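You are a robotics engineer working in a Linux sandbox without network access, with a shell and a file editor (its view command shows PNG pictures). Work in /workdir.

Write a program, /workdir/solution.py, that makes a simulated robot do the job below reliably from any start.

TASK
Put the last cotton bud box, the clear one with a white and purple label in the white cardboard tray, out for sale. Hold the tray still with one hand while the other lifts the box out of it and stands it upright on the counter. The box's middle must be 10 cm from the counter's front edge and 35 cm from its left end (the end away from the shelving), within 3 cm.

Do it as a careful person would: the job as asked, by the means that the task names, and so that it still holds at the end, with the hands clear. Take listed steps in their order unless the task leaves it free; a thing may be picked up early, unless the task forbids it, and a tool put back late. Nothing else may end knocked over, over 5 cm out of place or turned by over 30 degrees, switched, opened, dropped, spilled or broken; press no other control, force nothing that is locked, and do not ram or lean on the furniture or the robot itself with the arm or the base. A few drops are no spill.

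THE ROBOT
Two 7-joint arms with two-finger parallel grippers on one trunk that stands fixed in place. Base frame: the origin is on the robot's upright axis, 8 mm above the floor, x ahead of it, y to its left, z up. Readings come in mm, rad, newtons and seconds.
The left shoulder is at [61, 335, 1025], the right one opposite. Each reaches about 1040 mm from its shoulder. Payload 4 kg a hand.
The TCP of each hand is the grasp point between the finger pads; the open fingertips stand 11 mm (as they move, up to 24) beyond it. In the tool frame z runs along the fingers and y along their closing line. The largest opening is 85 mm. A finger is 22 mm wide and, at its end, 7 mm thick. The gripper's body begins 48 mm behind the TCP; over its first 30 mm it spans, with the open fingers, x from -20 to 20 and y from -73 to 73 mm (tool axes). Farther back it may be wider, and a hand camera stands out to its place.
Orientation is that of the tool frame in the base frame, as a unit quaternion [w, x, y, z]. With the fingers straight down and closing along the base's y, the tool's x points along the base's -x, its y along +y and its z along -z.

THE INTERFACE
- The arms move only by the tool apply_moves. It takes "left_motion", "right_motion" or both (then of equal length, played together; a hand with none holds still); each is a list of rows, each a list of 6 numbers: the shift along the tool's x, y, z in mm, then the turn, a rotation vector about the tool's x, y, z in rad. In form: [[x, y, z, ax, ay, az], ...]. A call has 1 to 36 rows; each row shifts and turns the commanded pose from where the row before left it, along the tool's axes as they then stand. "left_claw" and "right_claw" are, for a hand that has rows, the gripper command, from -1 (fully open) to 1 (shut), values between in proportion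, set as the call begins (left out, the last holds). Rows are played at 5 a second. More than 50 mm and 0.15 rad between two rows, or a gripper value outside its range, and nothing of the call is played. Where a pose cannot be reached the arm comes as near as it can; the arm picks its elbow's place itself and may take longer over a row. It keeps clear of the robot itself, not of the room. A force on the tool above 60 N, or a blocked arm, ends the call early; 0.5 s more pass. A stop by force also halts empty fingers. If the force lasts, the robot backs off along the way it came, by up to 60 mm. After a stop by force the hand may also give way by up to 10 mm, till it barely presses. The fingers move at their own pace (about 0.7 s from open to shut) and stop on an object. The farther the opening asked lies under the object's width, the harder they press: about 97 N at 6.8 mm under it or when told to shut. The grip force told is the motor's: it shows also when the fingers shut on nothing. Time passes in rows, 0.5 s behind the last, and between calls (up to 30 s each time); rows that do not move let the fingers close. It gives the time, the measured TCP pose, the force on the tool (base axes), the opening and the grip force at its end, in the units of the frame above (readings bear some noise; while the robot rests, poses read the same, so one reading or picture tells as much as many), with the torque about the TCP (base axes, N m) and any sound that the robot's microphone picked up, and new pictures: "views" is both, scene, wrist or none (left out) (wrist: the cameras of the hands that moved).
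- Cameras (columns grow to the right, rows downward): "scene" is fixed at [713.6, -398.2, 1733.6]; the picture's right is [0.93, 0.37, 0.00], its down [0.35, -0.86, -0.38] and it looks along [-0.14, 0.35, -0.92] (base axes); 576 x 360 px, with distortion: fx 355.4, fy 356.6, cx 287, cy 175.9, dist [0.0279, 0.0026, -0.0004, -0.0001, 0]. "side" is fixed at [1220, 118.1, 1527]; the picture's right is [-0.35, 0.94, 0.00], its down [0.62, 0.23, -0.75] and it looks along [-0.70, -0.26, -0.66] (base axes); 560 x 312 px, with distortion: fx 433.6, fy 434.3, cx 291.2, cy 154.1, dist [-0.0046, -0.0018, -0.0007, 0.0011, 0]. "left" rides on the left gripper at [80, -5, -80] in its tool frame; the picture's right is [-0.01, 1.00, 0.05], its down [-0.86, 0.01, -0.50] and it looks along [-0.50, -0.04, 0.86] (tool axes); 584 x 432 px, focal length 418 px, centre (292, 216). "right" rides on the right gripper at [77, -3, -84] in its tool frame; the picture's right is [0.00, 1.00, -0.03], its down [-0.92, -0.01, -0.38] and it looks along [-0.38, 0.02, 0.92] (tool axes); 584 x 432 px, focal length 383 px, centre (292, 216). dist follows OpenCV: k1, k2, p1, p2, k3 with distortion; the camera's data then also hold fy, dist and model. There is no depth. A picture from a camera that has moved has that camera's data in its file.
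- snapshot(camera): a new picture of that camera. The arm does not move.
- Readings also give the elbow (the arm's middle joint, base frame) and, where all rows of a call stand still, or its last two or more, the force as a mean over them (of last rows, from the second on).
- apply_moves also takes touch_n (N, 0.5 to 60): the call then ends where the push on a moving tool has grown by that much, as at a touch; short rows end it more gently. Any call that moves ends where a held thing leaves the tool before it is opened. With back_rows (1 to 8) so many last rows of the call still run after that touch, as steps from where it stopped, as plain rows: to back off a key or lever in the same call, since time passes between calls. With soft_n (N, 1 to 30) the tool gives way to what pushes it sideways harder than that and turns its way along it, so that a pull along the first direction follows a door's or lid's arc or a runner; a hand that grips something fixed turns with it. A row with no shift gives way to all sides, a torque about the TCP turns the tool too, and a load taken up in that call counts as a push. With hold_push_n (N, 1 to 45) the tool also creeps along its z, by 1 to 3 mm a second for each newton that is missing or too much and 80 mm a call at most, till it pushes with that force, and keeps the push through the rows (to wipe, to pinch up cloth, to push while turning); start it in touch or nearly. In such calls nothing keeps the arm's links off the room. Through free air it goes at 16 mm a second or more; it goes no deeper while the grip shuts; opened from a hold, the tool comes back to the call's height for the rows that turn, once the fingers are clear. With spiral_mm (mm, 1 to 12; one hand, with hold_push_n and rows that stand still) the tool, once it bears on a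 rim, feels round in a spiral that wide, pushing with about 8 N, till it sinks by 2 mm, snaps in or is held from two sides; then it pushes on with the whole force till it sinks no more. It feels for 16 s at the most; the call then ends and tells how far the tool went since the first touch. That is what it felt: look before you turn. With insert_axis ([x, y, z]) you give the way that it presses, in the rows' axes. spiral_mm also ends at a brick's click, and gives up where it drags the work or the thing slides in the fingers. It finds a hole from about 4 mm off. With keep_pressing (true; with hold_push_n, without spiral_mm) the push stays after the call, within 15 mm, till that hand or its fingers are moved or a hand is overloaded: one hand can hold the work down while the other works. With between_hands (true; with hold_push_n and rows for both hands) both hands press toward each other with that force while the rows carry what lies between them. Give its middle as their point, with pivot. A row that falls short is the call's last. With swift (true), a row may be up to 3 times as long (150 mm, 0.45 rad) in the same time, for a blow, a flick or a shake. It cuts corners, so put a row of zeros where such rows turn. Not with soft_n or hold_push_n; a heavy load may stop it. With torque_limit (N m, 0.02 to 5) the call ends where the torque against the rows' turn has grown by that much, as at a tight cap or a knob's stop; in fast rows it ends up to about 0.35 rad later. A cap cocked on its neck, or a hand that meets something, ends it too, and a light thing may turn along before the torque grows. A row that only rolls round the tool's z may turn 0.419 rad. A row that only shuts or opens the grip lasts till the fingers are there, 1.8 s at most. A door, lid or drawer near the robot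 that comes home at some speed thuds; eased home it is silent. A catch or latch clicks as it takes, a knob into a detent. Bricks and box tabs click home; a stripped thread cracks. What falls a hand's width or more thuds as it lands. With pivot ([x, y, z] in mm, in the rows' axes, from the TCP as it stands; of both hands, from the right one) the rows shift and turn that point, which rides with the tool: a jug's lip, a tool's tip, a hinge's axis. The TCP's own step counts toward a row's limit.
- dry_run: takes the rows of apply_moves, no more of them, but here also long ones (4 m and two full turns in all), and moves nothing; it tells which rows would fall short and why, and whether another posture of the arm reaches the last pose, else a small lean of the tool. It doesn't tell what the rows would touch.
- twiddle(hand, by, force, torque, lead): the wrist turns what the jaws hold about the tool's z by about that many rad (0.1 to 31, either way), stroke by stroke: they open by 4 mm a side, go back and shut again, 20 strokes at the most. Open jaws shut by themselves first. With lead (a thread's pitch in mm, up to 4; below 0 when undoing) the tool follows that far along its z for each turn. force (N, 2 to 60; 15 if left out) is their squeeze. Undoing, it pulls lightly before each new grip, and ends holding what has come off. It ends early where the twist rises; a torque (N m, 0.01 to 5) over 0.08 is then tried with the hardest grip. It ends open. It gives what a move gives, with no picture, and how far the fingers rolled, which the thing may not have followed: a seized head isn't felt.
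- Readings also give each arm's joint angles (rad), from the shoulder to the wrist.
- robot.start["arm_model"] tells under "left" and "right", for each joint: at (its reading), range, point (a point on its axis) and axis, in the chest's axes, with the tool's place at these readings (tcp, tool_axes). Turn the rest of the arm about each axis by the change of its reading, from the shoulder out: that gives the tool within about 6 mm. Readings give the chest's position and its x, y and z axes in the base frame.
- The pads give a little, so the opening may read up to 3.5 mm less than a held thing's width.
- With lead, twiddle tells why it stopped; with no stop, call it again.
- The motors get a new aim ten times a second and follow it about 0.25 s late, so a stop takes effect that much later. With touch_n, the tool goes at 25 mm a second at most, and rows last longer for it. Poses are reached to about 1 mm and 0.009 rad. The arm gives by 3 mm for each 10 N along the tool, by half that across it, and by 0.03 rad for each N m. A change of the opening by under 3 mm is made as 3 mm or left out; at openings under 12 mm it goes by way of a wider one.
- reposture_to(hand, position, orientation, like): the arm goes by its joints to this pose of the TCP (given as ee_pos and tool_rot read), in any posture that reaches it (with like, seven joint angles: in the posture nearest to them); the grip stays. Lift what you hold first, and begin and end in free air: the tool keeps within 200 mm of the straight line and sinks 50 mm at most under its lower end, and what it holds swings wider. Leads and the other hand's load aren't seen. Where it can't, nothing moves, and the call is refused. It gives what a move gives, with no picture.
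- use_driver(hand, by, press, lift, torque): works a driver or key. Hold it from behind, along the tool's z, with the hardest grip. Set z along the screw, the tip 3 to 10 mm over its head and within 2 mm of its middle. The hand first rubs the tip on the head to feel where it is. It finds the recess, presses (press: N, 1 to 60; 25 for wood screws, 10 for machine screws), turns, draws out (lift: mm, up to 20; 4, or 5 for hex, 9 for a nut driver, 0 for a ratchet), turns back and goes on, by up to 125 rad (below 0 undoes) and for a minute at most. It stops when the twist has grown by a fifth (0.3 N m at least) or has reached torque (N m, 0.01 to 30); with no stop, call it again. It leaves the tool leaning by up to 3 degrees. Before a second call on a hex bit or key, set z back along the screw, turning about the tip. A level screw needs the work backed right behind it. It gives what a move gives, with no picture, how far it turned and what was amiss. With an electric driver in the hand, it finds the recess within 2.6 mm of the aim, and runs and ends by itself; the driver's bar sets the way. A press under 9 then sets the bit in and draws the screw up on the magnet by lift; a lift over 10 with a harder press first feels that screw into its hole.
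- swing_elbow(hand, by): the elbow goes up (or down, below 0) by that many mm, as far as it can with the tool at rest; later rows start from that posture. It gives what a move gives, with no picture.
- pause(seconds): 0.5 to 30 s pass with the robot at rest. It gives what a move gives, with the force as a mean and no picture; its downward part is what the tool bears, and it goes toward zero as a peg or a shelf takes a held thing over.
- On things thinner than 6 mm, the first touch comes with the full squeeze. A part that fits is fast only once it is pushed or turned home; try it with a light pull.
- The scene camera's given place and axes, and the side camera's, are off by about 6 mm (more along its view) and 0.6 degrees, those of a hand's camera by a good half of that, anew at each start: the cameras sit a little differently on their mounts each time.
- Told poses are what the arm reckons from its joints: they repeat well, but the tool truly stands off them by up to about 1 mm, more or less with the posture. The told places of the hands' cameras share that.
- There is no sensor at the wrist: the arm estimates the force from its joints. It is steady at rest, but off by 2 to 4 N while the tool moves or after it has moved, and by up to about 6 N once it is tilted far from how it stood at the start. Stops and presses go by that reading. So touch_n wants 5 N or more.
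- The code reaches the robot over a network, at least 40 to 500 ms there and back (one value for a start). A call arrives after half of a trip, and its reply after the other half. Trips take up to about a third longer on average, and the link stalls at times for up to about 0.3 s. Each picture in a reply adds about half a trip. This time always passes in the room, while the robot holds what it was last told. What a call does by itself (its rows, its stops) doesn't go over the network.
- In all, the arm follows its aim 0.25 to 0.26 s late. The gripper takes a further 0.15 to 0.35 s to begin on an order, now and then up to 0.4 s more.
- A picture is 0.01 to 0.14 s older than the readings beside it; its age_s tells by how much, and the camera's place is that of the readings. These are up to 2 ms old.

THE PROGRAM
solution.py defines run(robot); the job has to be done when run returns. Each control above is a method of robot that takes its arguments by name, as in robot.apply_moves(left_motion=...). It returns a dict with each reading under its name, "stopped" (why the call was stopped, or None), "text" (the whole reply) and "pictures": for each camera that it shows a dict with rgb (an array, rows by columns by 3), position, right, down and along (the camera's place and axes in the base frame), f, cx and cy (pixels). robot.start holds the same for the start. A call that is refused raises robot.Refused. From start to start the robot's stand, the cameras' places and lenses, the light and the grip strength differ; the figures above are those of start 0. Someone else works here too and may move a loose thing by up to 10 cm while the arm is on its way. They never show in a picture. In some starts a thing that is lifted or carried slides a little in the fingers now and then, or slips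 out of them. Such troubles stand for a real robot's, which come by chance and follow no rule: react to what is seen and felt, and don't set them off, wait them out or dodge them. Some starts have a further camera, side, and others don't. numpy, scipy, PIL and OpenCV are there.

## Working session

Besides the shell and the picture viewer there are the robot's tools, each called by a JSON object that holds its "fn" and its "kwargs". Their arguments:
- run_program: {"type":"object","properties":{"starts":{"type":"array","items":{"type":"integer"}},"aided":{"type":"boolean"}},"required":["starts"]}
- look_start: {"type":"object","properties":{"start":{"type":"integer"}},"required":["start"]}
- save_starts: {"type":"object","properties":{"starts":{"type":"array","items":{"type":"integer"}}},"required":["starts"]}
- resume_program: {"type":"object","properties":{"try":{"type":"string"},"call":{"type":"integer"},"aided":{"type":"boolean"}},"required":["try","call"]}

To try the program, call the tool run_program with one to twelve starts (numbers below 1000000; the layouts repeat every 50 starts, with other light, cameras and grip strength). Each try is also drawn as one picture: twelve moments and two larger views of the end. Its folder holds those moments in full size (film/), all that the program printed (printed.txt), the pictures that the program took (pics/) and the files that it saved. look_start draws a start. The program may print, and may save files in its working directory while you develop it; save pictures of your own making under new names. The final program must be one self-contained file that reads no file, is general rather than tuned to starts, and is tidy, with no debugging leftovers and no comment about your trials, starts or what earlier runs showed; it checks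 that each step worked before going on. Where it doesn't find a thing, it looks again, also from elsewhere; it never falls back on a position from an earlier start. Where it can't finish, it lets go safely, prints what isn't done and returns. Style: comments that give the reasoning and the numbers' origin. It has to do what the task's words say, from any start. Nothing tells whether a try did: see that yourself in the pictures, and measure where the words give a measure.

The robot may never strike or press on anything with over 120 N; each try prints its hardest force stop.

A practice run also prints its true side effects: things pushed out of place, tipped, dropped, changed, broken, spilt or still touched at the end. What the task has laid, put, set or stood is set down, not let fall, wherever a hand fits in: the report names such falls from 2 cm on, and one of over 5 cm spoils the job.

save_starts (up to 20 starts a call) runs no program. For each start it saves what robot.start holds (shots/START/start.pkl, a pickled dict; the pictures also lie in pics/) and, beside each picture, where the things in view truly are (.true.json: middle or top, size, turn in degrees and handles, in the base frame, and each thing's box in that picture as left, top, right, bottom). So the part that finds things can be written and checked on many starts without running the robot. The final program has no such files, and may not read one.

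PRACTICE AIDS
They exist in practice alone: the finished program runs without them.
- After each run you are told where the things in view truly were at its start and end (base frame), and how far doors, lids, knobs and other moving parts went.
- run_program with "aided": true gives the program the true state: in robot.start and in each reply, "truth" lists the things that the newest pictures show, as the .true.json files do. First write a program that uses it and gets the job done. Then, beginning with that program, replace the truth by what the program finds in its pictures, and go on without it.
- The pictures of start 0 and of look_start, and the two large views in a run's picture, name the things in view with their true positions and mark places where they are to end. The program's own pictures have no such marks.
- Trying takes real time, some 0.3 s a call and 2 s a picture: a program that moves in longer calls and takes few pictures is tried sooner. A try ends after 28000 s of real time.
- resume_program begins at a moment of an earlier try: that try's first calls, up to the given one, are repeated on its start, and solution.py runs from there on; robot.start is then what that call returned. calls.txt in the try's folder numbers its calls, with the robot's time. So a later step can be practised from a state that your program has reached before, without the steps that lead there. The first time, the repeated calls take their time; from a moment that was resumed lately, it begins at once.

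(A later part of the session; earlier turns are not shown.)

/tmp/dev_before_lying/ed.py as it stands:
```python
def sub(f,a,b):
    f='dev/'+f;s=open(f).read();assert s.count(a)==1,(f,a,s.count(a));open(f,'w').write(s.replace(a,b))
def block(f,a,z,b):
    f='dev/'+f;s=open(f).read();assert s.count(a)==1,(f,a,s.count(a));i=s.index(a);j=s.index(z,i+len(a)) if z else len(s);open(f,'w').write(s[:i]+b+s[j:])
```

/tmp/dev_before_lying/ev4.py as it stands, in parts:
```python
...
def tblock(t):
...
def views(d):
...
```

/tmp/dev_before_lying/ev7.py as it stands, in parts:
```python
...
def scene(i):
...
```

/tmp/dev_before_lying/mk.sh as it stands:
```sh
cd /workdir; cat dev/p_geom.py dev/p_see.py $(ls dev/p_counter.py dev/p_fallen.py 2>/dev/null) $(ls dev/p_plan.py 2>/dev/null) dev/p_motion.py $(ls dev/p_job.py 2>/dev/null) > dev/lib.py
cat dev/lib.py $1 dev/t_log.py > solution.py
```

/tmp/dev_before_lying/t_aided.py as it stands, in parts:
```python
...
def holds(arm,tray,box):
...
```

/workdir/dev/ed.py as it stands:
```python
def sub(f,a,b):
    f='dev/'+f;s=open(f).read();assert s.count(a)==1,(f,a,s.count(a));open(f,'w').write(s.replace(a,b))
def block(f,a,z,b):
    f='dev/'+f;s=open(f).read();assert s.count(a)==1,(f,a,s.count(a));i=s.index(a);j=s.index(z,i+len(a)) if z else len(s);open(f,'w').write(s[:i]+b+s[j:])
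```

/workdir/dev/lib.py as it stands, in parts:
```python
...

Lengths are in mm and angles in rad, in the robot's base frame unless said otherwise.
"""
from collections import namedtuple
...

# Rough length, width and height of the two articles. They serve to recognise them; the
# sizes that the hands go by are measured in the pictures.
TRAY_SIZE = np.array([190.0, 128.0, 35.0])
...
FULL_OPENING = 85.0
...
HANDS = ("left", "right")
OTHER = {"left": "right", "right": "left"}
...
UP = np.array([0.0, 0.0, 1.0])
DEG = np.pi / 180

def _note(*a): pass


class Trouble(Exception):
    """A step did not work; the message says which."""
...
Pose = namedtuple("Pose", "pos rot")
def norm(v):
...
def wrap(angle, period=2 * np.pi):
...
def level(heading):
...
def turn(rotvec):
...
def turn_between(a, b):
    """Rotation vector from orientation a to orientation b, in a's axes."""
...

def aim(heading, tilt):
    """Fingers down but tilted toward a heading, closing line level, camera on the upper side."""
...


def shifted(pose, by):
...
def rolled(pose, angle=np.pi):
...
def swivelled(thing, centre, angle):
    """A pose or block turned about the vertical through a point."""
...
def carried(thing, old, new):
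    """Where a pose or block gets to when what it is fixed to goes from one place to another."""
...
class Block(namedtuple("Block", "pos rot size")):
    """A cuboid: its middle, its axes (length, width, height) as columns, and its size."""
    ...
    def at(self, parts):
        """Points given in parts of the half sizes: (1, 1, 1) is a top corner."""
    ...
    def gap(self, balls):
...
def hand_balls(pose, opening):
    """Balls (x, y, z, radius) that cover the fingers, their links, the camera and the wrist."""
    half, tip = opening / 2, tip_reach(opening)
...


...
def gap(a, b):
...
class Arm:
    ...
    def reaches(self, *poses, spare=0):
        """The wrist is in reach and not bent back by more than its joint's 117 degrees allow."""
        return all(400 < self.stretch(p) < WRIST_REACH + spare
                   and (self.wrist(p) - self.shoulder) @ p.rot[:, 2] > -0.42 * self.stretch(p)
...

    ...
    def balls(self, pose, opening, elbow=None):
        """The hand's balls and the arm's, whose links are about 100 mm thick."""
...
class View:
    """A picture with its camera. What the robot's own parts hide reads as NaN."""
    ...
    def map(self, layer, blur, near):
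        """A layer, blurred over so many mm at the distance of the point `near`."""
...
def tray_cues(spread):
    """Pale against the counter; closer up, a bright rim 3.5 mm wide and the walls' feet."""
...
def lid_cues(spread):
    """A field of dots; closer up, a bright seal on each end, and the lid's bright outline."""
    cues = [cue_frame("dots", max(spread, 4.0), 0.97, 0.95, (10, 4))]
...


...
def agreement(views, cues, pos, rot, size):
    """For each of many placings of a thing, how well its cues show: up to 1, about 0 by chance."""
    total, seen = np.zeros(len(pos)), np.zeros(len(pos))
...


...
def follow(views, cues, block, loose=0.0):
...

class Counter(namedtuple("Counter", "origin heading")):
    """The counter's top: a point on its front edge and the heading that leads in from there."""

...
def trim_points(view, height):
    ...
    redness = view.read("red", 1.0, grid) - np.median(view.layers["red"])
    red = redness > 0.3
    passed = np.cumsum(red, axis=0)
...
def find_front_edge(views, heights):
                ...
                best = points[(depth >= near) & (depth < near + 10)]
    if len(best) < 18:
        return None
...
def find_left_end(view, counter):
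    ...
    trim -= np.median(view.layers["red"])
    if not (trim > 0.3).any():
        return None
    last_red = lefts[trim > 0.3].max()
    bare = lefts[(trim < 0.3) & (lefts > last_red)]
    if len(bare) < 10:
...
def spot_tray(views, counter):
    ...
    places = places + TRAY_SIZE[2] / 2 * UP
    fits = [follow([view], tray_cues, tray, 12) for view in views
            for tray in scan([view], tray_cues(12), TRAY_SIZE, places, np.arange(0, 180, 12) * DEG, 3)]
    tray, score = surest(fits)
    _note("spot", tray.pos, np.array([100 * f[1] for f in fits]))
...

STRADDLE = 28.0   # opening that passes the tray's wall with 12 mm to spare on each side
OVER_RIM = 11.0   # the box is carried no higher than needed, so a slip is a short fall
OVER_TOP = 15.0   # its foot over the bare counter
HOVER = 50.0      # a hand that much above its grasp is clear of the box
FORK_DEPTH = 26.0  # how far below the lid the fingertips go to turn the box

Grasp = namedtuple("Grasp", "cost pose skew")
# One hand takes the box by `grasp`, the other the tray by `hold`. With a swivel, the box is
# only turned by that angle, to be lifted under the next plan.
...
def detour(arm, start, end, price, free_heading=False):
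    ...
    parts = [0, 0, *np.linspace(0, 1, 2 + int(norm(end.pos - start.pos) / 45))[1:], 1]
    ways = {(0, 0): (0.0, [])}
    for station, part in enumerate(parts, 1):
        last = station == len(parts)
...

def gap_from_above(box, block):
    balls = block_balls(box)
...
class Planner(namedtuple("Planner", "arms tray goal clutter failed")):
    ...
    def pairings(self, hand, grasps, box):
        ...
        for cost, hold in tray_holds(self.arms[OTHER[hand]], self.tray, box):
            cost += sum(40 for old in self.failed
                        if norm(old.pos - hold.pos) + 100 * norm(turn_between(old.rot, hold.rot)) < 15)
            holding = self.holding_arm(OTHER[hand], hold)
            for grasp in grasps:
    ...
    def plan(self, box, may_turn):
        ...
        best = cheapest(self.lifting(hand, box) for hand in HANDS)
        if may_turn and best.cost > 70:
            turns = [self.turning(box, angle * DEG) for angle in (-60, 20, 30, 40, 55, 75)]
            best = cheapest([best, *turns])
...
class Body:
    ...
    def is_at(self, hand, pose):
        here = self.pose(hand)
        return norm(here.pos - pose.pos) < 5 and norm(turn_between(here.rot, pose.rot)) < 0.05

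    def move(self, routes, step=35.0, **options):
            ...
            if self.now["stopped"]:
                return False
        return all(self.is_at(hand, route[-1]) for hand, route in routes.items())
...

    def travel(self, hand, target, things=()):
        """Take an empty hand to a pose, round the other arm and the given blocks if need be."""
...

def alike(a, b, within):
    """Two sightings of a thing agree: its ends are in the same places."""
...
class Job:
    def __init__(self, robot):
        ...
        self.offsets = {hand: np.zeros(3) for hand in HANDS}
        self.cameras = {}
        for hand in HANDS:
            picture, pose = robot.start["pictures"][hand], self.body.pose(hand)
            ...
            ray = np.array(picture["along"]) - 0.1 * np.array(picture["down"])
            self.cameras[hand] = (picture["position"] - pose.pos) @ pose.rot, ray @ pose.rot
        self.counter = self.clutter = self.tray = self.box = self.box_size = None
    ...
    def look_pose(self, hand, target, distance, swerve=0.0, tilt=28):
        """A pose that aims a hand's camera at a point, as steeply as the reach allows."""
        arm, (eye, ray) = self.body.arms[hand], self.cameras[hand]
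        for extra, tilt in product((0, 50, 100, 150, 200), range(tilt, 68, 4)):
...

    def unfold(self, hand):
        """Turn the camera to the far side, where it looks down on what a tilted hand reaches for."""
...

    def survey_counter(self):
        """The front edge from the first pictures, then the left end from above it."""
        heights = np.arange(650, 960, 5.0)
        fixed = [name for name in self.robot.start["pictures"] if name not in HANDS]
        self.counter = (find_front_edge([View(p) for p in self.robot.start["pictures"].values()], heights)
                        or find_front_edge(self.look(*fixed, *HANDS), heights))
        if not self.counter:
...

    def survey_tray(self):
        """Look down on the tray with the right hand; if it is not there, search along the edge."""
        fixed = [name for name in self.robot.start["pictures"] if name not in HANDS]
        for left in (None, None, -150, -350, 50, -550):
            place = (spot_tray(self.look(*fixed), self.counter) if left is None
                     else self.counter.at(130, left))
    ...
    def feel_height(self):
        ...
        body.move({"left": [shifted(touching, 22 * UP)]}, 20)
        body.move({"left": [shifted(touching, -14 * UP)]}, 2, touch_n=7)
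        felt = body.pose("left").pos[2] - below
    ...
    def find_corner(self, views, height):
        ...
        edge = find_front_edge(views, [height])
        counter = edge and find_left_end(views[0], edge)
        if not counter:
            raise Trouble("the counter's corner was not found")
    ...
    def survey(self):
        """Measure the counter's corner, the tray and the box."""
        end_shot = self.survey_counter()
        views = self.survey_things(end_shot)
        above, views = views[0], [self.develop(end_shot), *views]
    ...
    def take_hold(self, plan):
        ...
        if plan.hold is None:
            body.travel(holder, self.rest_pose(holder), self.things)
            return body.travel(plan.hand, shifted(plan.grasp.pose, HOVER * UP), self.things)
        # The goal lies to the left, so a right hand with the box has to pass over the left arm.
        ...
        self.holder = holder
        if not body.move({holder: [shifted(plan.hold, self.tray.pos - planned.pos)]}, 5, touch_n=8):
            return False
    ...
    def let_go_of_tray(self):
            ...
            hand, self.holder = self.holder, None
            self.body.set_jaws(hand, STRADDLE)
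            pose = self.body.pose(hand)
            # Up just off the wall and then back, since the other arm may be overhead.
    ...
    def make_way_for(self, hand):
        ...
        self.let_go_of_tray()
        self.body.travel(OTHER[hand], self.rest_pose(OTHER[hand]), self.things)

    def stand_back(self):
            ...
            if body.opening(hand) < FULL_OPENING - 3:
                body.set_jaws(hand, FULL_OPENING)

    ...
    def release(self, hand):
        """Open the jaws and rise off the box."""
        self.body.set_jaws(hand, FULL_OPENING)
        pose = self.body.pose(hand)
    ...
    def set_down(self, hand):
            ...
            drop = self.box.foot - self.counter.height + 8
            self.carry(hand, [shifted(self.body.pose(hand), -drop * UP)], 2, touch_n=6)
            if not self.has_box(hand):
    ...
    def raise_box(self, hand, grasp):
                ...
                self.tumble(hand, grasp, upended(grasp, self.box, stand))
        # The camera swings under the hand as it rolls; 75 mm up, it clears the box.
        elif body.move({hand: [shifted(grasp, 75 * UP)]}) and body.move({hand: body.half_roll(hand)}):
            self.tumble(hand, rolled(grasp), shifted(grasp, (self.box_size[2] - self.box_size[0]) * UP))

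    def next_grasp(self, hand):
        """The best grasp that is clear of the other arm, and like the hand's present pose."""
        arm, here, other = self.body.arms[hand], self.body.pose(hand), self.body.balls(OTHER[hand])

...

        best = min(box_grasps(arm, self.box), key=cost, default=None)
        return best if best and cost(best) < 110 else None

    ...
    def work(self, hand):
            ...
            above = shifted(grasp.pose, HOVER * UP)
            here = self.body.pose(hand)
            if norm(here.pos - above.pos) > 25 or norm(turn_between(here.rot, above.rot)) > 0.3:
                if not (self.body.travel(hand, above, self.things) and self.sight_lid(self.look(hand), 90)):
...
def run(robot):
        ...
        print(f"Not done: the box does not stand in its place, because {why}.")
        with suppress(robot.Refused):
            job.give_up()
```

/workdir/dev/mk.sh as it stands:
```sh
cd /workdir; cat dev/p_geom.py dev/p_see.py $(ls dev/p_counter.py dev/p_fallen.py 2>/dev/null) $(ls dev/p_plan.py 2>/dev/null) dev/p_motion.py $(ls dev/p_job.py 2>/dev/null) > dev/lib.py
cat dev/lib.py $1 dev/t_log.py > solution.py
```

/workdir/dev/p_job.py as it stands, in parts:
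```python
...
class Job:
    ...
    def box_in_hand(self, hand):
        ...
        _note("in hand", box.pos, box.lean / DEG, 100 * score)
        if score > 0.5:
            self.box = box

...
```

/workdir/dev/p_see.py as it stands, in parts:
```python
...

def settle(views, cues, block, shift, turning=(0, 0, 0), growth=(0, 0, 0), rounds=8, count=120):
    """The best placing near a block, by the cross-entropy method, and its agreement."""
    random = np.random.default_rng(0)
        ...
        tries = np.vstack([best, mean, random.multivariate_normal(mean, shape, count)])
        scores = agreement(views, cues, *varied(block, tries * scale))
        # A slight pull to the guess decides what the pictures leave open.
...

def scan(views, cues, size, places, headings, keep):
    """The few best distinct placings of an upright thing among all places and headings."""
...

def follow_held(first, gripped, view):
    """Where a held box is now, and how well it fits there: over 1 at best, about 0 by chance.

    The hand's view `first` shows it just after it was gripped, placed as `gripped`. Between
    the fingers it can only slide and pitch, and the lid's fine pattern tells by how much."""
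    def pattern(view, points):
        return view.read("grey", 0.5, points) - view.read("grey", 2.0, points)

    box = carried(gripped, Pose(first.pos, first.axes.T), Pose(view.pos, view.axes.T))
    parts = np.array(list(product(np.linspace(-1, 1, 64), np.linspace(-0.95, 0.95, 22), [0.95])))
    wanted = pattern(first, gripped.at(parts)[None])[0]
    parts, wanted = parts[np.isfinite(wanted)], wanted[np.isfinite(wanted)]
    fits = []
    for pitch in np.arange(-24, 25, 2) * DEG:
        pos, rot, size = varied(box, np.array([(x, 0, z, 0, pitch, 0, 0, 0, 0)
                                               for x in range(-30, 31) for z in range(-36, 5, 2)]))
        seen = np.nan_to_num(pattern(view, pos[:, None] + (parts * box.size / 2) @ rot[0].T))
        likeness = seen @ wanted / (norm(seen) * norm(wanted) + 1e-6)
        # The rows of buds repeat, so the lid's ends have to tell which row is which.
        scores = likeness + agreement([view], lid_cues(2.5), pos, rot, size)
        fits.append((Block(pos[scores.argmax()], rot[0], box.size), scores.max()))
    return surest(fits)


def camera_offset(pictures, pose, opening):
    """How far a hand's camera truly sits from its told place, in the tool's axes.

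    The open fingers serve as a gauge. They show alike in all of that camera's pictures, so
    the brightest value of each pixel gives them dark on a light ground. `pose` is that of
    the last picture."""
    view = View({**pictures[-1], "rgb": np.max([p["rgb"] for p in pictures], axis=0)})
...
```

View /workdir/dev/sheet.png

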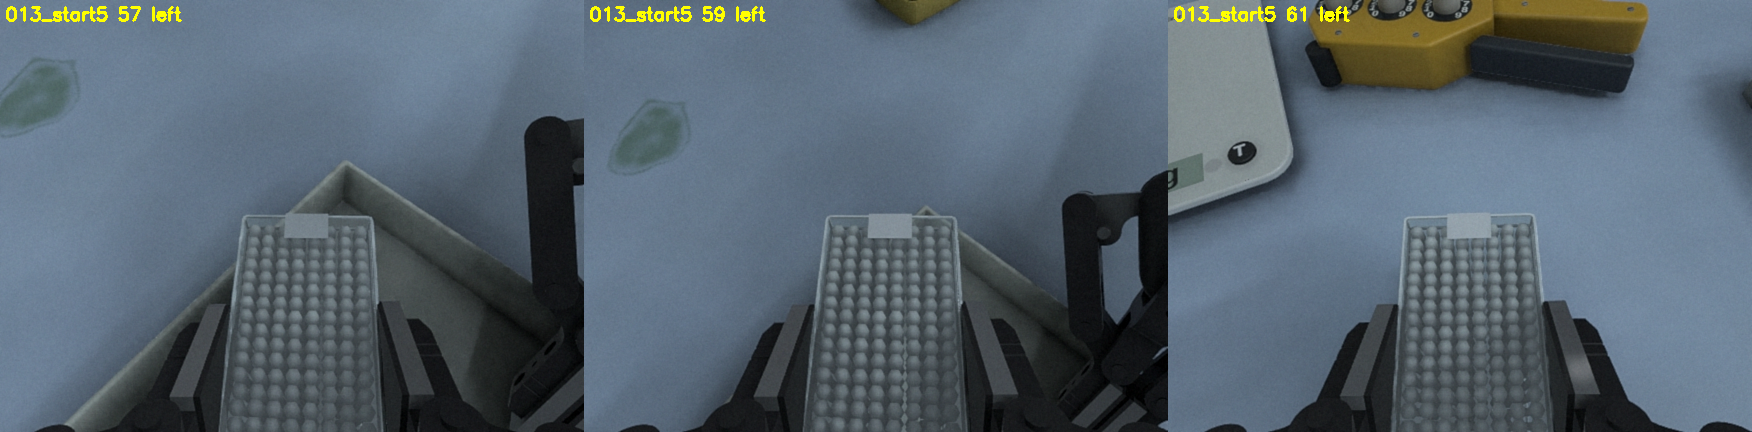

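```bash
cd /workdir && python3 - <<'E'
import sys;sys.path.insert(0,'dev')
from ed import *
sub('p_see.py','''def settle(views, cues, block, shift, turning=(0, 0, 0), growth=(0, 0, 0), rounds=8, count=120):
    """The best placing near a block, by the cross-entropy method, and its agreement."""''','''def climb(rate, block, shift, turning=(0, 0, 0), growth=(0, 0, 0), rounds=8, count=120):
    """The best rated placing near a block, by the cross-entropy method, and its rating."""''')
sub('p_see.py','scores = agreement(views, cues, *varied(block, tries * scale))','scores = rate(*varied(block, tries * scale))')
sub('p_see.py','''def scan(views''','''def settle(views, cues, block, *ranges, **effort):
    return climb(partial(agreement, views, cues), block, *ranges, **effort)


def scan(views''')
block('p_see.py','def follow_held','def camera_offset','''def follow_held(first, gripped, view):
    """Where a held box is now, and how well it fits there: about 1 at best, 0 by chance.

    The hand's view `first` shows it just after it was gripped, placed as `gripped`. Between
    the fingers it mainly slides and pitches, and the lid's fine pattern tells by how much."""
    def pattern(view, points):
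        return view.read("grey", 0.5, points) - view.read("grey", 2.0, points)

    def rate(pos, rot, size):
        points = pos[:, None] + (parts * gripped.size / 2) @ rot.transpose(0, 2, 1)
        seen = np.nan_to_num(pattern(view, points))
        # The rows of buds repeat, so the lid's ends have to tell which row is which.
        return (seen @ wanted / (norm(seen) * norm(wanted) + 1e-6)
                + 0.4 * agreement([view], lid_cues(2.5), pos, rot, size))

    box = carried(gripped, Pose(first.pos, first.axes.T), Pose(view.pos, view.axes.T))
    parts = np.array(list(product(np.linspace(-1, 1, 64), np.linspace(-0.95, 0.95, 22), [0.95])))
    wanted = pattern(first, gripped.at(parts)[None])[0]
    parts, wanted = parts[np.isfinite(wanted)], wanted[np.isfinite(wanted)]
    fits = []
    for pitch in np.arange(-24, 25, 2) * DEG:
        pos, rot, size = varied(box, np.array([(x, 0, z, 0, pitch, 0, 0, 0, 0)
                                               for x in range(-30, 31) for z in range(-36, 5, 2)]))
        scores = rate(pos, rot, size)
        fits.append((Block(pos[scores.argmax()], rot[0], box.size), scores.max()))
    slid = [block for block, _ in sorted(fits, key=lambda fit: -fit[1])[:3]]
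    return surest(climb(rate, block, (1, 0.7, 1), (0.03,) * 3) for block in (box, *slid))


''')
E
sh dev/mk.sh; cat > dev/ev23.py <<'E'
import sys;sys.path.insert(0,'dev')
from ev4 import *
for d in sys.argv[1:]:
    first=None
    for s in views(d):
        if not s['held']: 
            if s['cam'] in HANDS: first=None
            continue
        t=tblock(s['truth']['cotton bud box'])
        if first is None: first=s['view'],t;continue
        t0=time.time();b,sc=follow_held(*first,s['view'])
        print(d,s['call'],b.pos-t.pos,round(b.lean/DEG,1),s['truth']['cotton bud box']['tilt'],round(sc,2),round(time.time()-t0,2))
E
export OMP_NUM_THREADS=1 OPENBLAS_NUM_THREADS=1; (python3 dev/ev23.py runs/017* runs/012* >/tmp/a0 & python3 dev/ev23.py runs/016* runs/013* runs/011* > /tmp/a1; wait); cat /tmp/a0 /tmp/a1 | python3 -c "
import sys,re,numpy as np
S=[]
for l in sys.stdin:
    e=np.array(re.search(r'\[(.*)\]',l).group(1).split(),float);a=l.split(']')[1].split();S.append(float(a[2]))
    if abs(e).max()>2.5 or abs(float(a[0])-float(a[1]))>2.5 or 'start93' in l or float(a[2])<.85: print(l.strip())
print(len(S),np.percentile(S,[0,5,50,100]))"
```

```text
runs/017_start77 35 [ 0.9 -1.8 -1.7] 5.1 2 1.1 1.75
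runs/017_start80 35 [ 1.2 -0.9 -1.1] 3.4 0 1.09 1.93
runs/017_start93 40 [ 0.1 -0.7 -0.4] 0.0 0 1.17 1.94
runs/017_start93 42 [ 1.  -0.5  0.2] 0.6 0 1.11 1.96
runs/017_start93 55 [-0.  -0.2  0.2] 0.0 0 1.19 1.79
runs/017_start93 57 [ 0.5 -0.1 -0.2] 0.1 0 1.19 1.91
runs/012_start18 52 [ 1.2 -0.1 -1.1] 3.0 0 1.11 2.11
runs/013_start35 34 [-0.7 -1.3  0.8] 6.3 9 1.06 2.56
runs/013_start35 36 [-0.2 -1.4  0.6] 1.9 5 0.97 2.55
runs/013_start35 41 [-0.3 -1.5  1.9] 4.0 8 1.03 2.79
runs/013_start5 59 [ 1.3 -4.2 -0.2] 0.4 0 1.09 1.97
runs/011_start12 46 [ 0.2 -0.8  0.4] 0.0 29 0.97 2.22
runs/011_start12 48 [ 0.2  0.6 -0.5] 1.0 28 0.96 2.07
99 [0.93  0.979 1.11  1.21 ]
```

```bash
cd /workdir && python3 - <<'E'
import sys;sys.path.insert(0,'dev')
from ed import *
sub('p_job.py','''        if score > 0.5:
            self.box = box''','''        if score > 0.7:
            self.box = box''')
import glob,re,numpy as np
n=0
for f in sorted(glob.glob('runs/*/log.txt')):
    last=None;seen=False
    for l in open(f):
        m=re.search(r'## tray \(\[(.*?)\]',l)
        if m:
            seen=True
            p=np.array(m.group(1).split(','),float)
            if last is not None and np.linalg.norm(p-last)>12: print(f,last,p-last,re.sub(r'F\[.*','',l.strip())[:110])
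            last=p
    n+=seen
print(n)
E
sh dev/mk.sh; cat dev/ev7.py
```

```text
runs/007_start4/log.txt [ 743. -274.  801.] [  7. -44.   0.] 40 t=None snapshot camera=left ## tray ([750.0, -318.0, 801.0], 8.0, 0)
runs/007_start4/log.txt [ 750. -318.  801.] [  3. -26.   0.] 41 t=None snapshot camera=right ## tray ([753.0, -344.0, 801.0], 8.0, 0)
runs/012_start18/log.txt [740. -45. 822.] [ 74. -46.   0.] 61 t=109.4 apply_moves left_motion=1 | l [682.8, 270.3, 954.6] 
runs/013_start35/log.txt [ 676. -182.  843.] [20. 70.  0.] 50 t=99.2 apply_moves left_motion=9 | l [596.9, -50.5, 895.7] 
runs/014_start15/log.txt [ 751. -150.  816.] [65.  1.  0.] 92 t=170.7 apply_moves left_motion=1 | l [736.9, 159.1, 947.8] 
runs/015_start32/log.txt [ 739. -127.  794.] [ 61. -32.   0.] 44 t=90.8 apply_moves right_motion=5 | r [680.8, -289.4, 946.8] 
runs/017_start77/log.txt [756. -83. 817.] [30. 45.  0.] 42 t=83.2 apply_moves left_motion=2 | l [671.9, 233.0, 968.2] 
83
import sys,glob,time,json,pickle,os;sys.path.insert(0,'dev')
os.environ['OMP_NUM_THREADS']='1'
import lib;from lib import *
from multiprocessing import Pool
np.set_printoptions(precision=0,suppress=True,linewidth=200)
def scene(i):
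    th={}
    for f in glob.glob(f'shots/{i}/pics/*.true.json'):
        for t in json.load(open(f))['things']: th[t['name']]=t
    if i==21: th['stocking counter']=dict(top=[1020,-247,800],size=[1357,733],yaw=-93)
    d=pickle.load(open(f'shots/{i}/start.pkl','rb'));c=th['stocking counter']
    a=c['yaw']*DEG;u=level(a);v=level(a+np.pi/2)
    C=Counter(np.array(c['top'])-u*(c['size'][0]/2+11)-v*(c['size'][1]/2+2),a+np.pi/2)
    t=th['display tray'];b=th['cotton bud box']
    tray=standing(*t['centre'][:2],C.height,(t['yaw']+90)*DEG,[t['size'][1],t['size'][0],t['size'][2]])
    box=standing(*b['centre'][:2],C.height+4,b['yaw']*DEG,b['size'])
    cl=Clutter(C);cl.distances=np.maximum(0,235-np.arange(0,420,5.))[:,None]+0*cl.distances
    return {h:Arm(h,d) for h in HANDS},tray,box,C.at(100,-350),cl
def one(i):
    S=scene(i);t0=time.time();p=Planner(S[0],S[1],S[3],S[4],[]).plan(S[2],True)
    ang=lambda q:(round(heading_of(q.rot[:,2])/DEG),round(np.arccos(-q.rot[2,2])/DEG))
    return f"{i} {S[1].pos} {wrap(S[2].heading-np.pi/2,np.pi)/DEG:.0f} "+(f"{p.hand} {p.cost:.0f} swivel {p.swivel/DEG:.0f} skew {p.grasp.skew/DEG:.0f} g{ang(p.grasp.pose)} h{p.hold and ang(p.hold)} {time.time()-t0:.0f}s" if p.hand else 'None')
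if __name__=='__main__':
    with Pool(4) as P:
        for l in P.map(one,[int(a) for a in sys.argv[1:]] or range(36),1): print(l)
```

```bash
cd /workdir && cat > dev/ev24.py <<'E'
import sys;sys.path.insert(0,'dev')
from ev7 import *
def one(k):
    i=k%36;arms,tray,box,goal,cl=scene(i);r=np.random.default_rng(k)
    while True:
        d=r.uniform(50,100)*level(r.uniform(0,2*np.pi))
        if cl.counter.place_of(tray.pos+d)[0]>75: break
    tray,box=tray._replace(pos=tray.pos+d),box._replace(pos=box.pos+d)
    t0=time.time();p=Planner(arms,tray,goal,cl,[]).plan(box,True)
    return f"{k} {tray.pos} d{d} {wrap(box.heading-np.pi/2,np.pi)/DEG:.0f} "+(f"{p.hand} {p.cost:.0f} swivel {p.swivel/DEG:.0f} skew {p.grasp.skew/DEG:.0f} {'' if p.hold else 'NOHOLD'} {time.time()-t0:.0f}s" if p.hand else 'None')
if __name__=='__main__':
    with Pool(2) as P:
        R=P.map(one,range(72),1)
    for l in R:
        if 'None' in l or 'NOHOLD' in l or float(l.split('swivel')[0].split()[-1])>200: print(l)
E
timeout 570 python3 dev/ev24.py
```

```text
4 [ 829. -226.  800.] d[86. 48.  0.] 8 right 415 swivel 0 skew -25  0s
5 [ 810. -302.  800.] d[ 32. -84.   0.] -21 right 338 swivel 0 skew 0  1s
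14 [ 798. -307.  814.] d[ 54. -66.   0.] -20 right 319 swivel 0 skew 0  1s
31 [ 876. -117.  810.] d[87. 39.  0.] 6 None
36 [ 838. -264.  810.] d[ 54. -54.   0.] -20 right 346 swivel 0 skew -3  1s
41 [ 789. -315.  800.] d[ 11. -97.   0.] -21 right 323 swivel 0 skew 0  1s
46 [850. -98. 839.] d[84. 44.  0.] 1 right 393 swivel 0 skew -25  0s
50 [ 789. -318.  814.] d[ 45. -77.   0.] -20 right 319 swivel 0 skew 0  1s
52 [ 857. -132.  822.] d[76.  3.  0.] -10 right 364 swivel 0 skew -12  1s
```

```bash
cd /workdir && cat > dev/ev25.py <<'E'
import sys;sys.path.insert(0,'dev')
from ev7 import *
for k in (4,5,14,36,41,46,50,52):
    i=k%36;arms,tray,box,goal,cl=scene(i);r=np.random.default_rng(k)
    while True:
        d=r.uniform(50,100)*level(r.uniform(0,2*np.pi))
        if cl.counter.place_of(tray.pos+d)[0]>75: break
    tray,box=tray._replace(pos=tray.pos+d),box._replace(pos=box.pos+d)
    p=Planner(arms,tray,goal,cl,[]).plan(box,True)
    rest=Pose(np.array([540,330,goal[2]+240]),aim(0,28*DEG))
    b=box._replace(rot=turn(p.grasp.skew*UP)@box.rot)
    ro=carry_route(arms[p.hand],p.grasp.pose,b,goal,tray,cl,arms['left'].balls(rest,28))
    print(k,goal,p.hand,ro and ro[0])
E
python3 dev/ev25.py
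```

```text
4 [762.  31. 783.] right 13.627129924747466
5 [780.  93. 783.] right 6.39844301042079
14 [738.  65. 797.] right 5.404364754979554
36 [768. 109. 792.] right 9.390202186293868
41 [780.  93. 783.] right 2.7324766703005707
46 [747. 176. 821.] right 16.674081677014232
50 [738.  65. 797.] right 4.394275073152422
52 [770. 181. 804.] right 16.567430847135842
```

```bash
cd /workdir && python3 - <<'E'
import sys;sys.path.insert(0,'dev')
from ed import *
# looking again from elsewhere for the edge and the corner
block('p_job.py','    def survey_counter(self):','    def survey_tray(self):','''    def survey_front_edge(self):
        """The counter's front edge and rough height, by all cameras, before the hands go near."""
        views = [View(picture) for picture in self.robot.start["pictures"].values()]
        for _ in range(4):
            # Any counter that can be worked at standing is within this range of heights.
            self.counter = find_front_edge(views, np.arange(650, 960, 5.0))
            if self.counter:
                return
            # Tip the hands up by a quarter of their cameras' field, to see farther ahead.
            poses = {hand: self.body.pose(hand) for hand in HANDS}
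            self.body.move({hand: [Pose(pose.pos, turn([0, -0.25, 0]) @ pose.rot)]
                            for hand, pose in poses.items()})
            views = self.look(*self.fixed_cameras, *HANDS)
        raise Trouble("the counter's front edge was not found")

    def survey_left_end(self):
        """A picture of the left end from above. The search along the edge goes in steps of a
        third of the picture's width, outward from the middle of the left hand's range."""
        for left in (430, 580, 280, 730, 130, 500):
            self.body.travel("left", self.look_pose("left", self.counter.at(90, left), 340))
            shot = self.shoot("left")
            # The height is still rough, so the edge is fitted anew as this view shows it.
            view = self.develop(shot)
            edge = find_front_edge([view], [self.counter.height])
            if (edge and abs(edge.heading - self.counter.heading) < 5 * DEG
                    and find_left_end(view, edge)):
                return shot
        raise Trouble("the counter's left end was not found")

''')
sub('p_job.py','''        fixed = [name for name in self.robot.start["pictures"] if name not in HANDS]
        for left in (None, None, -150, -350, 50, -550):
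            place = (spot_tray(self.look(*fixed), self.counter) if left is None''','''        for left in (None, None, -150, -350, 50, -550):
            place = (spot_tray(self.look(*self.fixed_cameras), self.counter) if left is None''')
sub('p_job.py','''        """Look down on the tray with the right hand; if it is not there, search along the edge."""''','''        """The right hand's picture of the tray from above. It looks where the fixed cameras
        show it; failing that twice, it searches along the front edge."""''')
sub('p_job.py','''        self.cameras = {}
''','''        self.fixed_cameras = [name for name in robot.start["pictures"] if name not in HANDS]
        self.sights = {}  # each hand camera's place and line of sight, in the tool's axes
''')
sub('p_job.py','self.cameras[hand] = (','self.sights[hand] = (')
sub('p_job.py','self.body.arms[hand], self.cameras[hand]','self.body.arms[hand], self.sights[hand]')
sub('p_job.py','''        counter = edge and find_left_end(views[0], edge)
''','''        counter = edge and (find_left_end(views[0], edge)
                            or find_left_end(self.develop(self.survey_left_end()), edge))
''')
sub('p_job.py','''        end_shot = self.survey_counter()
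''','''        self.survey_front_edge()
        for hand in HANDS:
            self.unfold(hand)
        end_shot = self.survey_left_end()
''')
# opening is checked
sub('p_motion.py','''    def travel(self''','''    def open_jaws(self, hand, opening=FULL_OPENING):
        """Let go, and make sure of it: a hand that left with shut jaws would drag things along."""
        # The pads give by up to 3.5 mm, so they are off only after more than that.
        loose = min(self.opening(hand) + 4, opening - 4)
        for _ in range(3):
            self.set_jaws(hand, opening)
            if self.opening(hand) > loose:
                return
        raise Trouble(f"the {hand} hand does not open")

    def travel(self''')
sub('p_job.py','''            self.body.set_jaws(hand, STRADDLE)
            pose = self.body.pose(hand)''','''            self.body.open_jaws(hand, STRADDLE)
            pose = self.body.pose(hand)''')
sub('p_job.py','''                body.set_jaws(hand, FULL_OPENING)''','''                body.open_jaws(hand)''')
sub('p_job.py','''        self.body.set_jaws(hand, FULL_OPENING)''','''        self.body.open_jaws(hand)''')
sub('p_job.py','''        with suppress(robot.Refused):
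            job.give_up()''','''        with suppress(Trouble, robot.Refused):
            job.give_up()''')
E
sh dev/mk.sh; grep -v "_note" dev/lib.py | awk 'length>100{print NR": "$0}'; python3 -m pyflakes dev/lib.py 2>&1 | head; python3 -m pycodestyle --max-line-length=100 dev/lib.py 2>&1 | head -5
```

```text
271:         rim = ball[:3] + (ball[3] + 2) * (np.cos(angles) * a / norm(a) + np.sin(angles) * b / norm(b))
389:             high, low = (view.read(cue.layer, 0.55 * cue.spread, places + s * across) for s in (-1, 1))
673:             for tray in scan([view], tray_cues(12), TRAY_SIZE, places, np.arange(0, 180, 12) * DEG, 3)]
693:             colour = np.stack([view.read(name, 3.0, self.cells) for name in ("pale", "red", "grey")], -1)
740:     """The pose that holds the box upright, with its middle over a point and its foot at a height."""
754:         pose = Pose(box.at(UP) - depth * box.rot[:, 2], box.rot @ aim((flip + skew) * DEG, tilt * DEG))
771:         # The middle of the fingers' part below the lid, 10 mm past the TCP, lies in the box's plane.
840:                 holds.append((2 * max(0, 12 - room) + 0.05 * extra + 5 * abs(tilt - 45 * DEG), pose))
858:         for ((off, twist), (cost, poses)), i, j in product(ways.items(), range(-2, 3), range(-2, 3)):
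937:                         if norm(old.pos - hold.pos) + 100 * norm(turn_between(old.rot, hold.rot)) < 15)
940:                 room = min(gap(self.arms[hand].balls(shifted(grasp.pose, z * UP), FULL_OPENING), holding)
963:         sweep = np.vstack([swivelled(box, box.pos, angle).at(list(product((-1, 1), (-1, 1), [-0.7])))
1079:         """Poses that roll the hand half a turn about its fingers, the way its last joint has room."""
1164:         """Turn the camera to the far side, where it looks down on what a tilted hand reaches for."""
1246:         """The counter's height, by touching it with the left fingertips where the box is to stand."""
1413:         waiting = [hand for hand in HANDS if not body.travel(hand, self.rest_pose(hand), self.things)]
1432:         self.body.move({hand: [shifted(pose, rise / 2 * UP), shifted(pose, rise * (UP - 0.1 * inward))]}, 17)
1440:         self.body.move({hand: [swivelled(start, self.box.pos, part * angle) for part in (0.33, 0.67, 1)]}, 10)
1510:         """Lower the box slowly until what is under it bears it. Tells whether it was felt to land."""
1525:         """From over the box: grip, lift out, carry and set down. Tells whether all that went through."""
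1573:         elif body.move({hand: [shifted(grasp, 75 * UP)]}) and body.move({hand: body.half_roll(hand)}):
1574:             self.tumble(hand, rolled(grasp), shifted(grasp, (self.box_size[2] - self.box_size[0]) * UP))
1581:             room = min(gap(arm.balls(shifted(grasp.pose, z * UP), FULL_OPENING), other) for z in (0, HOVER))
1582:             return grasp.cost + crowding(room, 4, 20) + 40 * norm(turn_between(here.rot, grasp.pose.rot))
1592:         """With the tray held, go on until the box has been set down in its place or a new plan is needed.
1607:                 if not (self.body.travel(hand, above, self.things) and self.sight_lid(self.look(hand), 90)):
1619:             plan = Planner(self.body.arms, self.tray, self.goal, self.clutter, failed).plan(box, may_turn)
1628:                 self.turn_box(plan.hand, shifted(plan.grasp.pose, self.box.pos - box.pos), plan.swivel)
1636:                 print(f"The box stands {depth:.0f} mm from the front edge and {-left:.0f} mm from the left end.")
python3.13: No module named pyflakes
python3.13: No module named pycodestyle
```

{"fn": "save_starts", "kwargs": {"starts": [36,37,38,39,40,41,42,43,44,45,46,47,48,49]}}

```text
shots/36: start.pkl, pics/000_scene.true.json, pics/000_right.true.json, pics/000_left.true.json, pics/000_side.true.json
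shots/37: start.pkl, pics/000_scene.true.json, pics/000_right.true.json, pics/000_left.true.json, pics/000_side.true.json
shots/38: start.pkl, pics/000_scene.true.json, pics/000_right.true.json, pics/000_left.true.json, pics/000_side.true.json
shots/39: start.pkl, pics/000_scene.true.json, pics/000_right.true.json, pics/000_left.true.json, pics/000_side.true.json
shots/40: start.pkl, pics/000_scene.true.json, pics/000_right.true.json, pics/000_left.true.json, pics/000_side.true.json
shots/41: start.pkl, pics/000_scene.true.json, pics/000_right.true.json, pics/000_left.true.json, pics/000_side.true.json
shots/42: start.pkl, pics/000_scene.true.json, pics/000_right.true.json, pics/000_left.true.json, pics/000_side.true.json
shots/43: start.pkl, pics/000_scene.true.json, pics/000_right.true.json, pics/000_left.true.json, pics/000_side.true.json
shots/44: start.pkl, pics/000_scene.true.json, pics/000_right.true.json, pics/000_left.true.json, pics/000_side.true.json
shots/45: start.pkl, pics/000_scene.true.json, pics/000_right.true.json, pics/000_left.true.json, pics/000_side.true.json
shots/46: start.pkl, pics/000_scene.true.json, pics/000_right.true.json, pics/000_left.true.json, pics/000_side.true.json
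shots/47: start.pkl, pics/000_scene.true.json, pics/000_right.true.json, pics/000_left.true.json, pics/000_side.true.json
shots/48: start.pkl, pics/000_scene.true.json, pics/000_right.true.json, pics/000_left.true.json, pics/000_side.true.json
shots/49: start.pkl, pics/000_scene.true.json, pics/000_right.true.json, pics/000_left.true.json, pics/000_side.true.json
```

```bash
cd /workdir && python3 - <<'E'
import sys;sys.path.insert(0,'dev')
from ed import *
G,S,C,P,M,J='p_geom.py','p_see.py','p_counter.py','p_plan.py','p_motion.py','p_job.py'
sub(G,'''
Lengths are in mm and angles''','''
The cameras find the counter's corner, the tray and the box, and a fingertip feels the
counter's height. One hand pinches a wall of the tray; the other grips the box across its
narrow side, lifts it over the rim and sets it down by touch. Every step is checked by sight
or feel, and if one fails the hands stand back, look again and plan anew.

Lengths are in mm and angles''')
sub(G,'''# Rough length, width and height of the two articles. They serve to recognise them; the
# sizes that the hands go by are measured in the pictures.''','''# Rough length, width and height of the two articles, by which they are recognised before
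# they are measured in the pictures.''')
sub(G,'''        """The wrist is in reach and not bent back by more than its joint's 117 degrees allow."""
''','''        """The wrist is in reach, 400 mm or more from the shoulder so that the elbow has room,
        and bent back by less than its joint's 117 degrees (the cosine of 115 is -0.42)."""
''')
sub(G,'''        """Balls (x, y, z, radius) that cover'''[4:],'''    """Balls (x, y, z, radius) that cover''')
sub(S,'''        rim = ball[:3] + (ball[3] + 2) * (np.cos(angles) * a / norm(a) + np.sin(angles) * b / norm(b))
''','''        circle = np.cos(angles) * a / norm(a) + np.sin(angles) * b / norm(b)
        rim = ball[:3] + (ball[3] + 2) * circle
''')
sub(S,'''            high, low = (view.read(cue.layer, 0.55 * cue.spread, places + s * across) for s in (-1, 1))
''','''            high, low = (view.read(cue.layer, 0.55 * cue.spread, places + s * across)
                         for s in (-1, 1))
''')
sub(S,'''    """For each of many placings of a thing, how well its cues show: up to 1, about 0 by chance."""''','''    """For each of many placings of a thing, how well its cues show.

    That is the mean of their votes: about 0 by chance, and 0.3 where a third of them show."""''')
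sub(S,'''    """A field of dots; closer up, a bright seal on each end, and the lid's bright outline."""''','''    """A field of dots; closer up, a bright 9 by 14 mm seal on each end, and the lid's outline."""''')
sub(C,'''    fits = [follow([view], tray_cues, tray, 12) for view in views
            for tray in scan([view], tray_cues(12), TRAY_SIZE, places, np.arange(0, 180, 12) * DEG, 3)]
''','''    headings = np.arange(0, 180, 12) * DEG
    fits = [follow([view], tray_cues, tray, 12) for view in views
            for tray in scan([view], tray_cues(12), TRAY_SIZE, places, headings, 3)]
''')
sub(C,'''            colour = np.stack([view.read(name, 3.0, self.cells) for name in ("pale", "red", "grey")], -1)
''','''            colour = np.stack([view.read(layer, 3.0, self.cells)
                               for layer in ("pale", "red", "grey")], -1)
''')
sub(C,'''class Counter(namedtuple''','''RED = 0.3  # the trim has a third more red to green than the picture as a whole, or above


class Counter(namedtuple''')
s=open('dev/'+C).read()
s=s.replace('redness > 0.3','redness > RED').replace('trim > 0.3','trim > RED').replace('trim < 0.3','trim < RED').replace('if len(best) < 18:','if len(best) < 18:  # under 180 mm of trim gives no sure heading')
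open('dev/'+C,'w').write(s)
block(P,'STRADDLE = 28.0','Grasp = ','''STRADDLE = 28.0    # opening that passes the tray's wall with 12 mm to spare on each side
OVER_RIM = 11.0    # the box is carried no higher than needed, so a slip is a short fall
OVER_TOP = 15.0    # its foot over the bare counter
HOVER = 50.0       # a hand that much above its grasp is clear of the box
FORK_DEPTH = 26.0  # how far below the lid the fingertips go to turn the box

# Costs only rank the choices. Their unit is about a millimetre of lost clearance.
''')
sub(P,'''"""The pose that holds the box upright, with its middle over a point and its foot at a height."""''','''"""The pose that holds the box upright, its middle over a point and its foot at a height."""''')
sub(P,'''        pose = Pose(box.at(UP) - depth * box.rot[:, 2], box.rot @ aim((flip + skew) * DEG, tilt * DEG))
''','''        pose = Pose(box.at(UP) - depth * box.rot[:, 2],
                    box.rot @ aim((flip + skew) * DEG, tilt * DEG))
''')
sub(P,'''# The middle of the fingers' part below the lid, 10 mm past the TCP, lies in the box's plane.''','''# The fingers' part below the lid has its middle, 10 mm past the TCP, in the box's plane.''')
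sub(P,'''                holds.append((2 * max(0, 12 - room) + 0.05 * extra + 5 * abs(tilt - 45 * DEG), pose))
''','''                cost = 2 * max(0, 12 - room) + 0.05 * extra + 5 * abs(tilt - 45 * DEG)
                holds.append((cost, pose))
''')
sub(P,'''    ways = {(0, 0): (0.0, [])}
''','''    ways, steps = {(0, 0): (0.0, [])}, range(-2, 3)
''')
sub(P,'product(ways.items(), range(-2, 3), range(-2, 3))','product(ways.items(), steps, steps)')
sub(P,'''            cost += sum(40 for old in self.failed
                        if norm(old.pos - hold.pos) + 100 * norm(turn_between(old.rot, hold.rot)) < 15)
''','''            cost += sum(40 for old in self.failed if close(old, hold, 15, 0.15))
''')
sub(G,'''def aim(heading''','''def close(a, b, shift, angle):
    return norm(a.pos - b.pos) < shift and norm(turn_between(a.rot, b.rot)) < angle


def aim(heading''')
sub(M,'''        here = self.pose(hand)
        return norm(here.pos - pose.pos) < 5 and norm(turn_between(here.rot, pose.rot)) < 0.05
''','''        """Poses are reached to 1 mm and 0.01 rad; five times that means it fell short."""
        return close(self.pose(hand), pose, 5, 0.05)
''')
sub(P,'''                room = min(gap(self.arms[hand].balls(shifted(grasp.pose, z * UP), FULL_OPENING), holding)
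                           for z in (-15, 0, HOVER))
''','''                room = descent_room(self.arms[hand], grasp.pose, holding, (-15, 0, HOVER))
''')
sub(P,'''def gap_from_above''','''def descent_room(arm, pose, other_arm, heights):
    """The gap that an open hand has to the other arm at these heights over a pose."""
    return min(gap(arm.balls(shifted(pose, z * UP), FULL_OPENING), other_arm) for z in heights)


def gap_from_above''')
sub(P,'''        sweep = np.vstack([swivelled(box, box.pos, angle).at(list(product((-1, 1), (-1, 1), [-0.7])))
''','''        corners = list(product((-1, 1), (-1, 1), [-0.7]))
        sweep = np.vstack([swivelled(box, box.pos, angle).at(corners)
''')
sub(P,'''        if may_turn and best.cost > 70:
''','''        if may_turn and best.cost > 70:  # a plan with a turn hardly ever costs less
''')
sub(M,'''"""Poses that roll the hand half a turn about its fingers, the way its last joint has room."""''','''"""Poses that roll the hand half a turn about its fingers, the way its joint has room."""''')
sub(J,'''"""Turn the camera to the far side, where it looks down on what a tilted hand reaches for."""''','''"""Turn the camera to the far side, where it overlooks what a tilted hand reaches for."""''')
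sub(J,'''"""The counter's height, by touching it with the left fingertips where the box is to stand."""''','''"""The counter's height, by a touch of the left fingertips where the box is to stand."""''')
sub(J,'''        waiting = [hand for hand in HANDS if not body.travel(hand, self.rest_pose(hand), self.things)]
        for hand in waiting:
            body.travel(hand, self.rest_pose(hand), self.things)
''','''        # A hand that is hemmed in by the other goes after it.
        for hand in [hand for hand in HANDS if not self.go_to_rest(hand)]:
            self.go_to_rest(hand)
''')
sub(J,'''        self.body.travel(OTHER[hand], self.rest_pose(OTHER[hand]), self.things)
''','''        self.go_to_rest(OTHER[hand])
''')
sub(J,'''            body.travel(holder, self.rest_pose(holder), self.things)
''','''            self.go_to_rest(holder)
''')
sub(J,'''    def unfold(self''','''    def go_to_rest(self, hand):
        return self.body.travel(hand, self.rest_pose(hand), self.things)

    def unfold(self''')
sub(J,'''        self.body.move({hand: [shifted(pose, rise / 2 * UP), shifted(pose, rise * (UP - 0.1 * inward))]}, 17)
''','''        self.body.move({hand: [shifted(pose, rise / 2 * UP),
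                               shifted(pose, rise * (UP - 0.1 * inward))]}, 17)
''')
sub(J,'''        self.body.move({hand: [swivelled(start, self.box.pos, part * angle) for part in (0.33, 0.67, 1)]}, 10)
''','''        arc = [swivelled(start, self.box.pos, part * angle / 3) for part in (1, 2, 3)]
        self.body.move({hand: arc}, 10)
''')
sub(J,'''"""Lower the box slowly until what is under it bears it. Tells whether it was felt to land."""''','''"""Lower the box slowly until what is under it bears it. Tells whether it landed so."""''')
sub(J,'''"""From over the box: grip, lift out, carry and set down. Tells whether all that went through."""''','''"""From over the box: grip, lift out, carry and set down. Tells whether it was set down."""''')
block(J,'''        # The camera swings under the hand''','''    def next_grasp''','''            return
        # The camera swings under the hand as it rolls; 75 mm up, it clears the box.
        if body.move({hand: [shifted(grasp, 75 * UP)]}) and body.move({hand: body.half_roll(hand)}):
            length, _, height = self.box_size
            self.tumble(hand, rolled(grasp), shifted(grasp, (height - length) * UP))

''')
block(J,'''            room = min(gap(arm.balls(shifted(grasp.pose''','''        best = min(box_grasps''','''            room = descent_room(arm, grasp.pose, other, (0, HOVER))
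            twist = norm(turn_between(here.rot, grasp.pose.rot))
            return grasp.cost + crowding(room, 4, 20) + 40 * twist

''')
sub(J,'''        return best if best and cost(best) < 110 else None''','''        # The most skewed and tilted grasp costs 90; for much more, a new plan is better.
        return best if best and cost(best) < 110 else None''')
sub(J,'''"""With the tray held, go on until the box has been set down in its place or a new plan is needed.''','''"""With the tray held, go on until the box stands in its place or a new plan is needed.''')
block(J,'''            here = self.body.pose(hand)
            if norm(here.pos - above.pos)''','''                    return False''','''            if not close(self.body.pose(hand), above, 25, 0.3):
                if not (self.body.travel(hand, above, self.things)
                        and self.sight_lid(self.look(hand), 90)):
''')
sub(J,'''            plan = Planner(self.body.arms, self.tray, self.goal, self.clutter, failed).plan(box, may_turn)
''','''            planner = Planner(self.body.arms, self.tray, self.goal, self.clutter, failed)
            plan = planner.plan(box, may_turn)
''')
sub(J,'''                self.turn_box(plan.hand, shifted(plan.grasp.pose, self.box.pos - box.pos), plan.swivel)
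''','''                fork = shifted(plan.grasp.pose, self.box.pos - box.pos)
                self.turn_box(plan.hand, fork, plan.swivel)
''')
sub(J,'''                print(f"The box stands {depth:.0f} mm from the front edge and {-left:.0f} mm from the left end.")
''','''                print(f"The box stands {depth:.0f} mm from the front edge "
                      f"and {-left:.0f} mm from the left end.")
''')
s=open('dev/'+J).read()
s=s.replace('touch_n=8','touch_n=BUMP').replace('touch_n=7','touch_n=TOUCH').replace('touch_n=6','touch_n=TOUCH')
s=s.replace('''def alike(a, b''','''# The force reading strays by up to 4 N in motion. A touch that is awaited is set just above
# that, and one that only guards against a mishap a little higher.
TOUCH, BUMP = 6.5, 8.0


def alike(a, b''')
open('dev/'+J,'w').write(s)
sub(J,'''        if not body.move({holder: [shifted(plan.hold, self.tray.pos - planned.pos)]}, 5, touch_n=BUMP):
            return False
        if not self.unmoved():
            return False
''','''        hold = shifted(plan.hold, self.tray.pos - planned.pos)
        if not (body.move({holder: [hold]}, 5, touch_n=BUMP) and self.unmoved()):
            return False
''')
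E
sh dev/mk.sh; grep -v "_note" dev/lib.py | awk 'length>100{print NR": "$0}'
cat > dev/final.py <<'E'
import re,ast
s=open('/workdir/dev/lib.py').read()
s=s.replace('def _note(*a): pass\n\n\n','')
s=re.sub(r'^ *_note\(.*\n','',s,flags=re.M)
s=re.sub(r'\n+(# -{20,})',r'\n\n\n\1',s)
assert '_note' not in s
ast.parse(s);open('/workdir/solution.py','w').write(s)
E
python3 dev/final.py; wc solution.py; python3 - <<'E'
import ast,re,builtins
s=open('/workdir/solution.py').read();t=ast.parse(s)
defs=[n.name for n in ast.walk(t) if isinstance(n,(ast.FunctionDef,ast.ClassDef))]+[x.id for n in t.body if isinstance(n,ast.Assign) for tt in n.targets for x in ast.walk(tt) if isinstance(x,ast.Name)]+[a.asname or a.name for n in t.body if isinstance(n,(ast.Import,ast.ImportFrom)) for a in n.names]
print('unused',[d for d in defs if len(re.findall(r'\b'+d+r'\b',s))<2])
bound={n.id for n in ast.walk(t) if isinstance(n,ast.Name) and isinstance(n.ctx,ast.Store)}|{a.arg for n in ast.walk(t) if isinstance(n,ast.arguments) for a in n.args+[x for x in (n.vararg,n.kwarg) if x]}|set(defs)|set(dir(builtins))
print('undefined',{n.id for n in ast.walk(t) if isinstance(n,ast.Name)}-bound)
E
sh dev/mk.sh
```

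```text
 1699 10200 80739 solution.py
unused ['run', 'least_squares']
undefined {'spare', 'why'}
```

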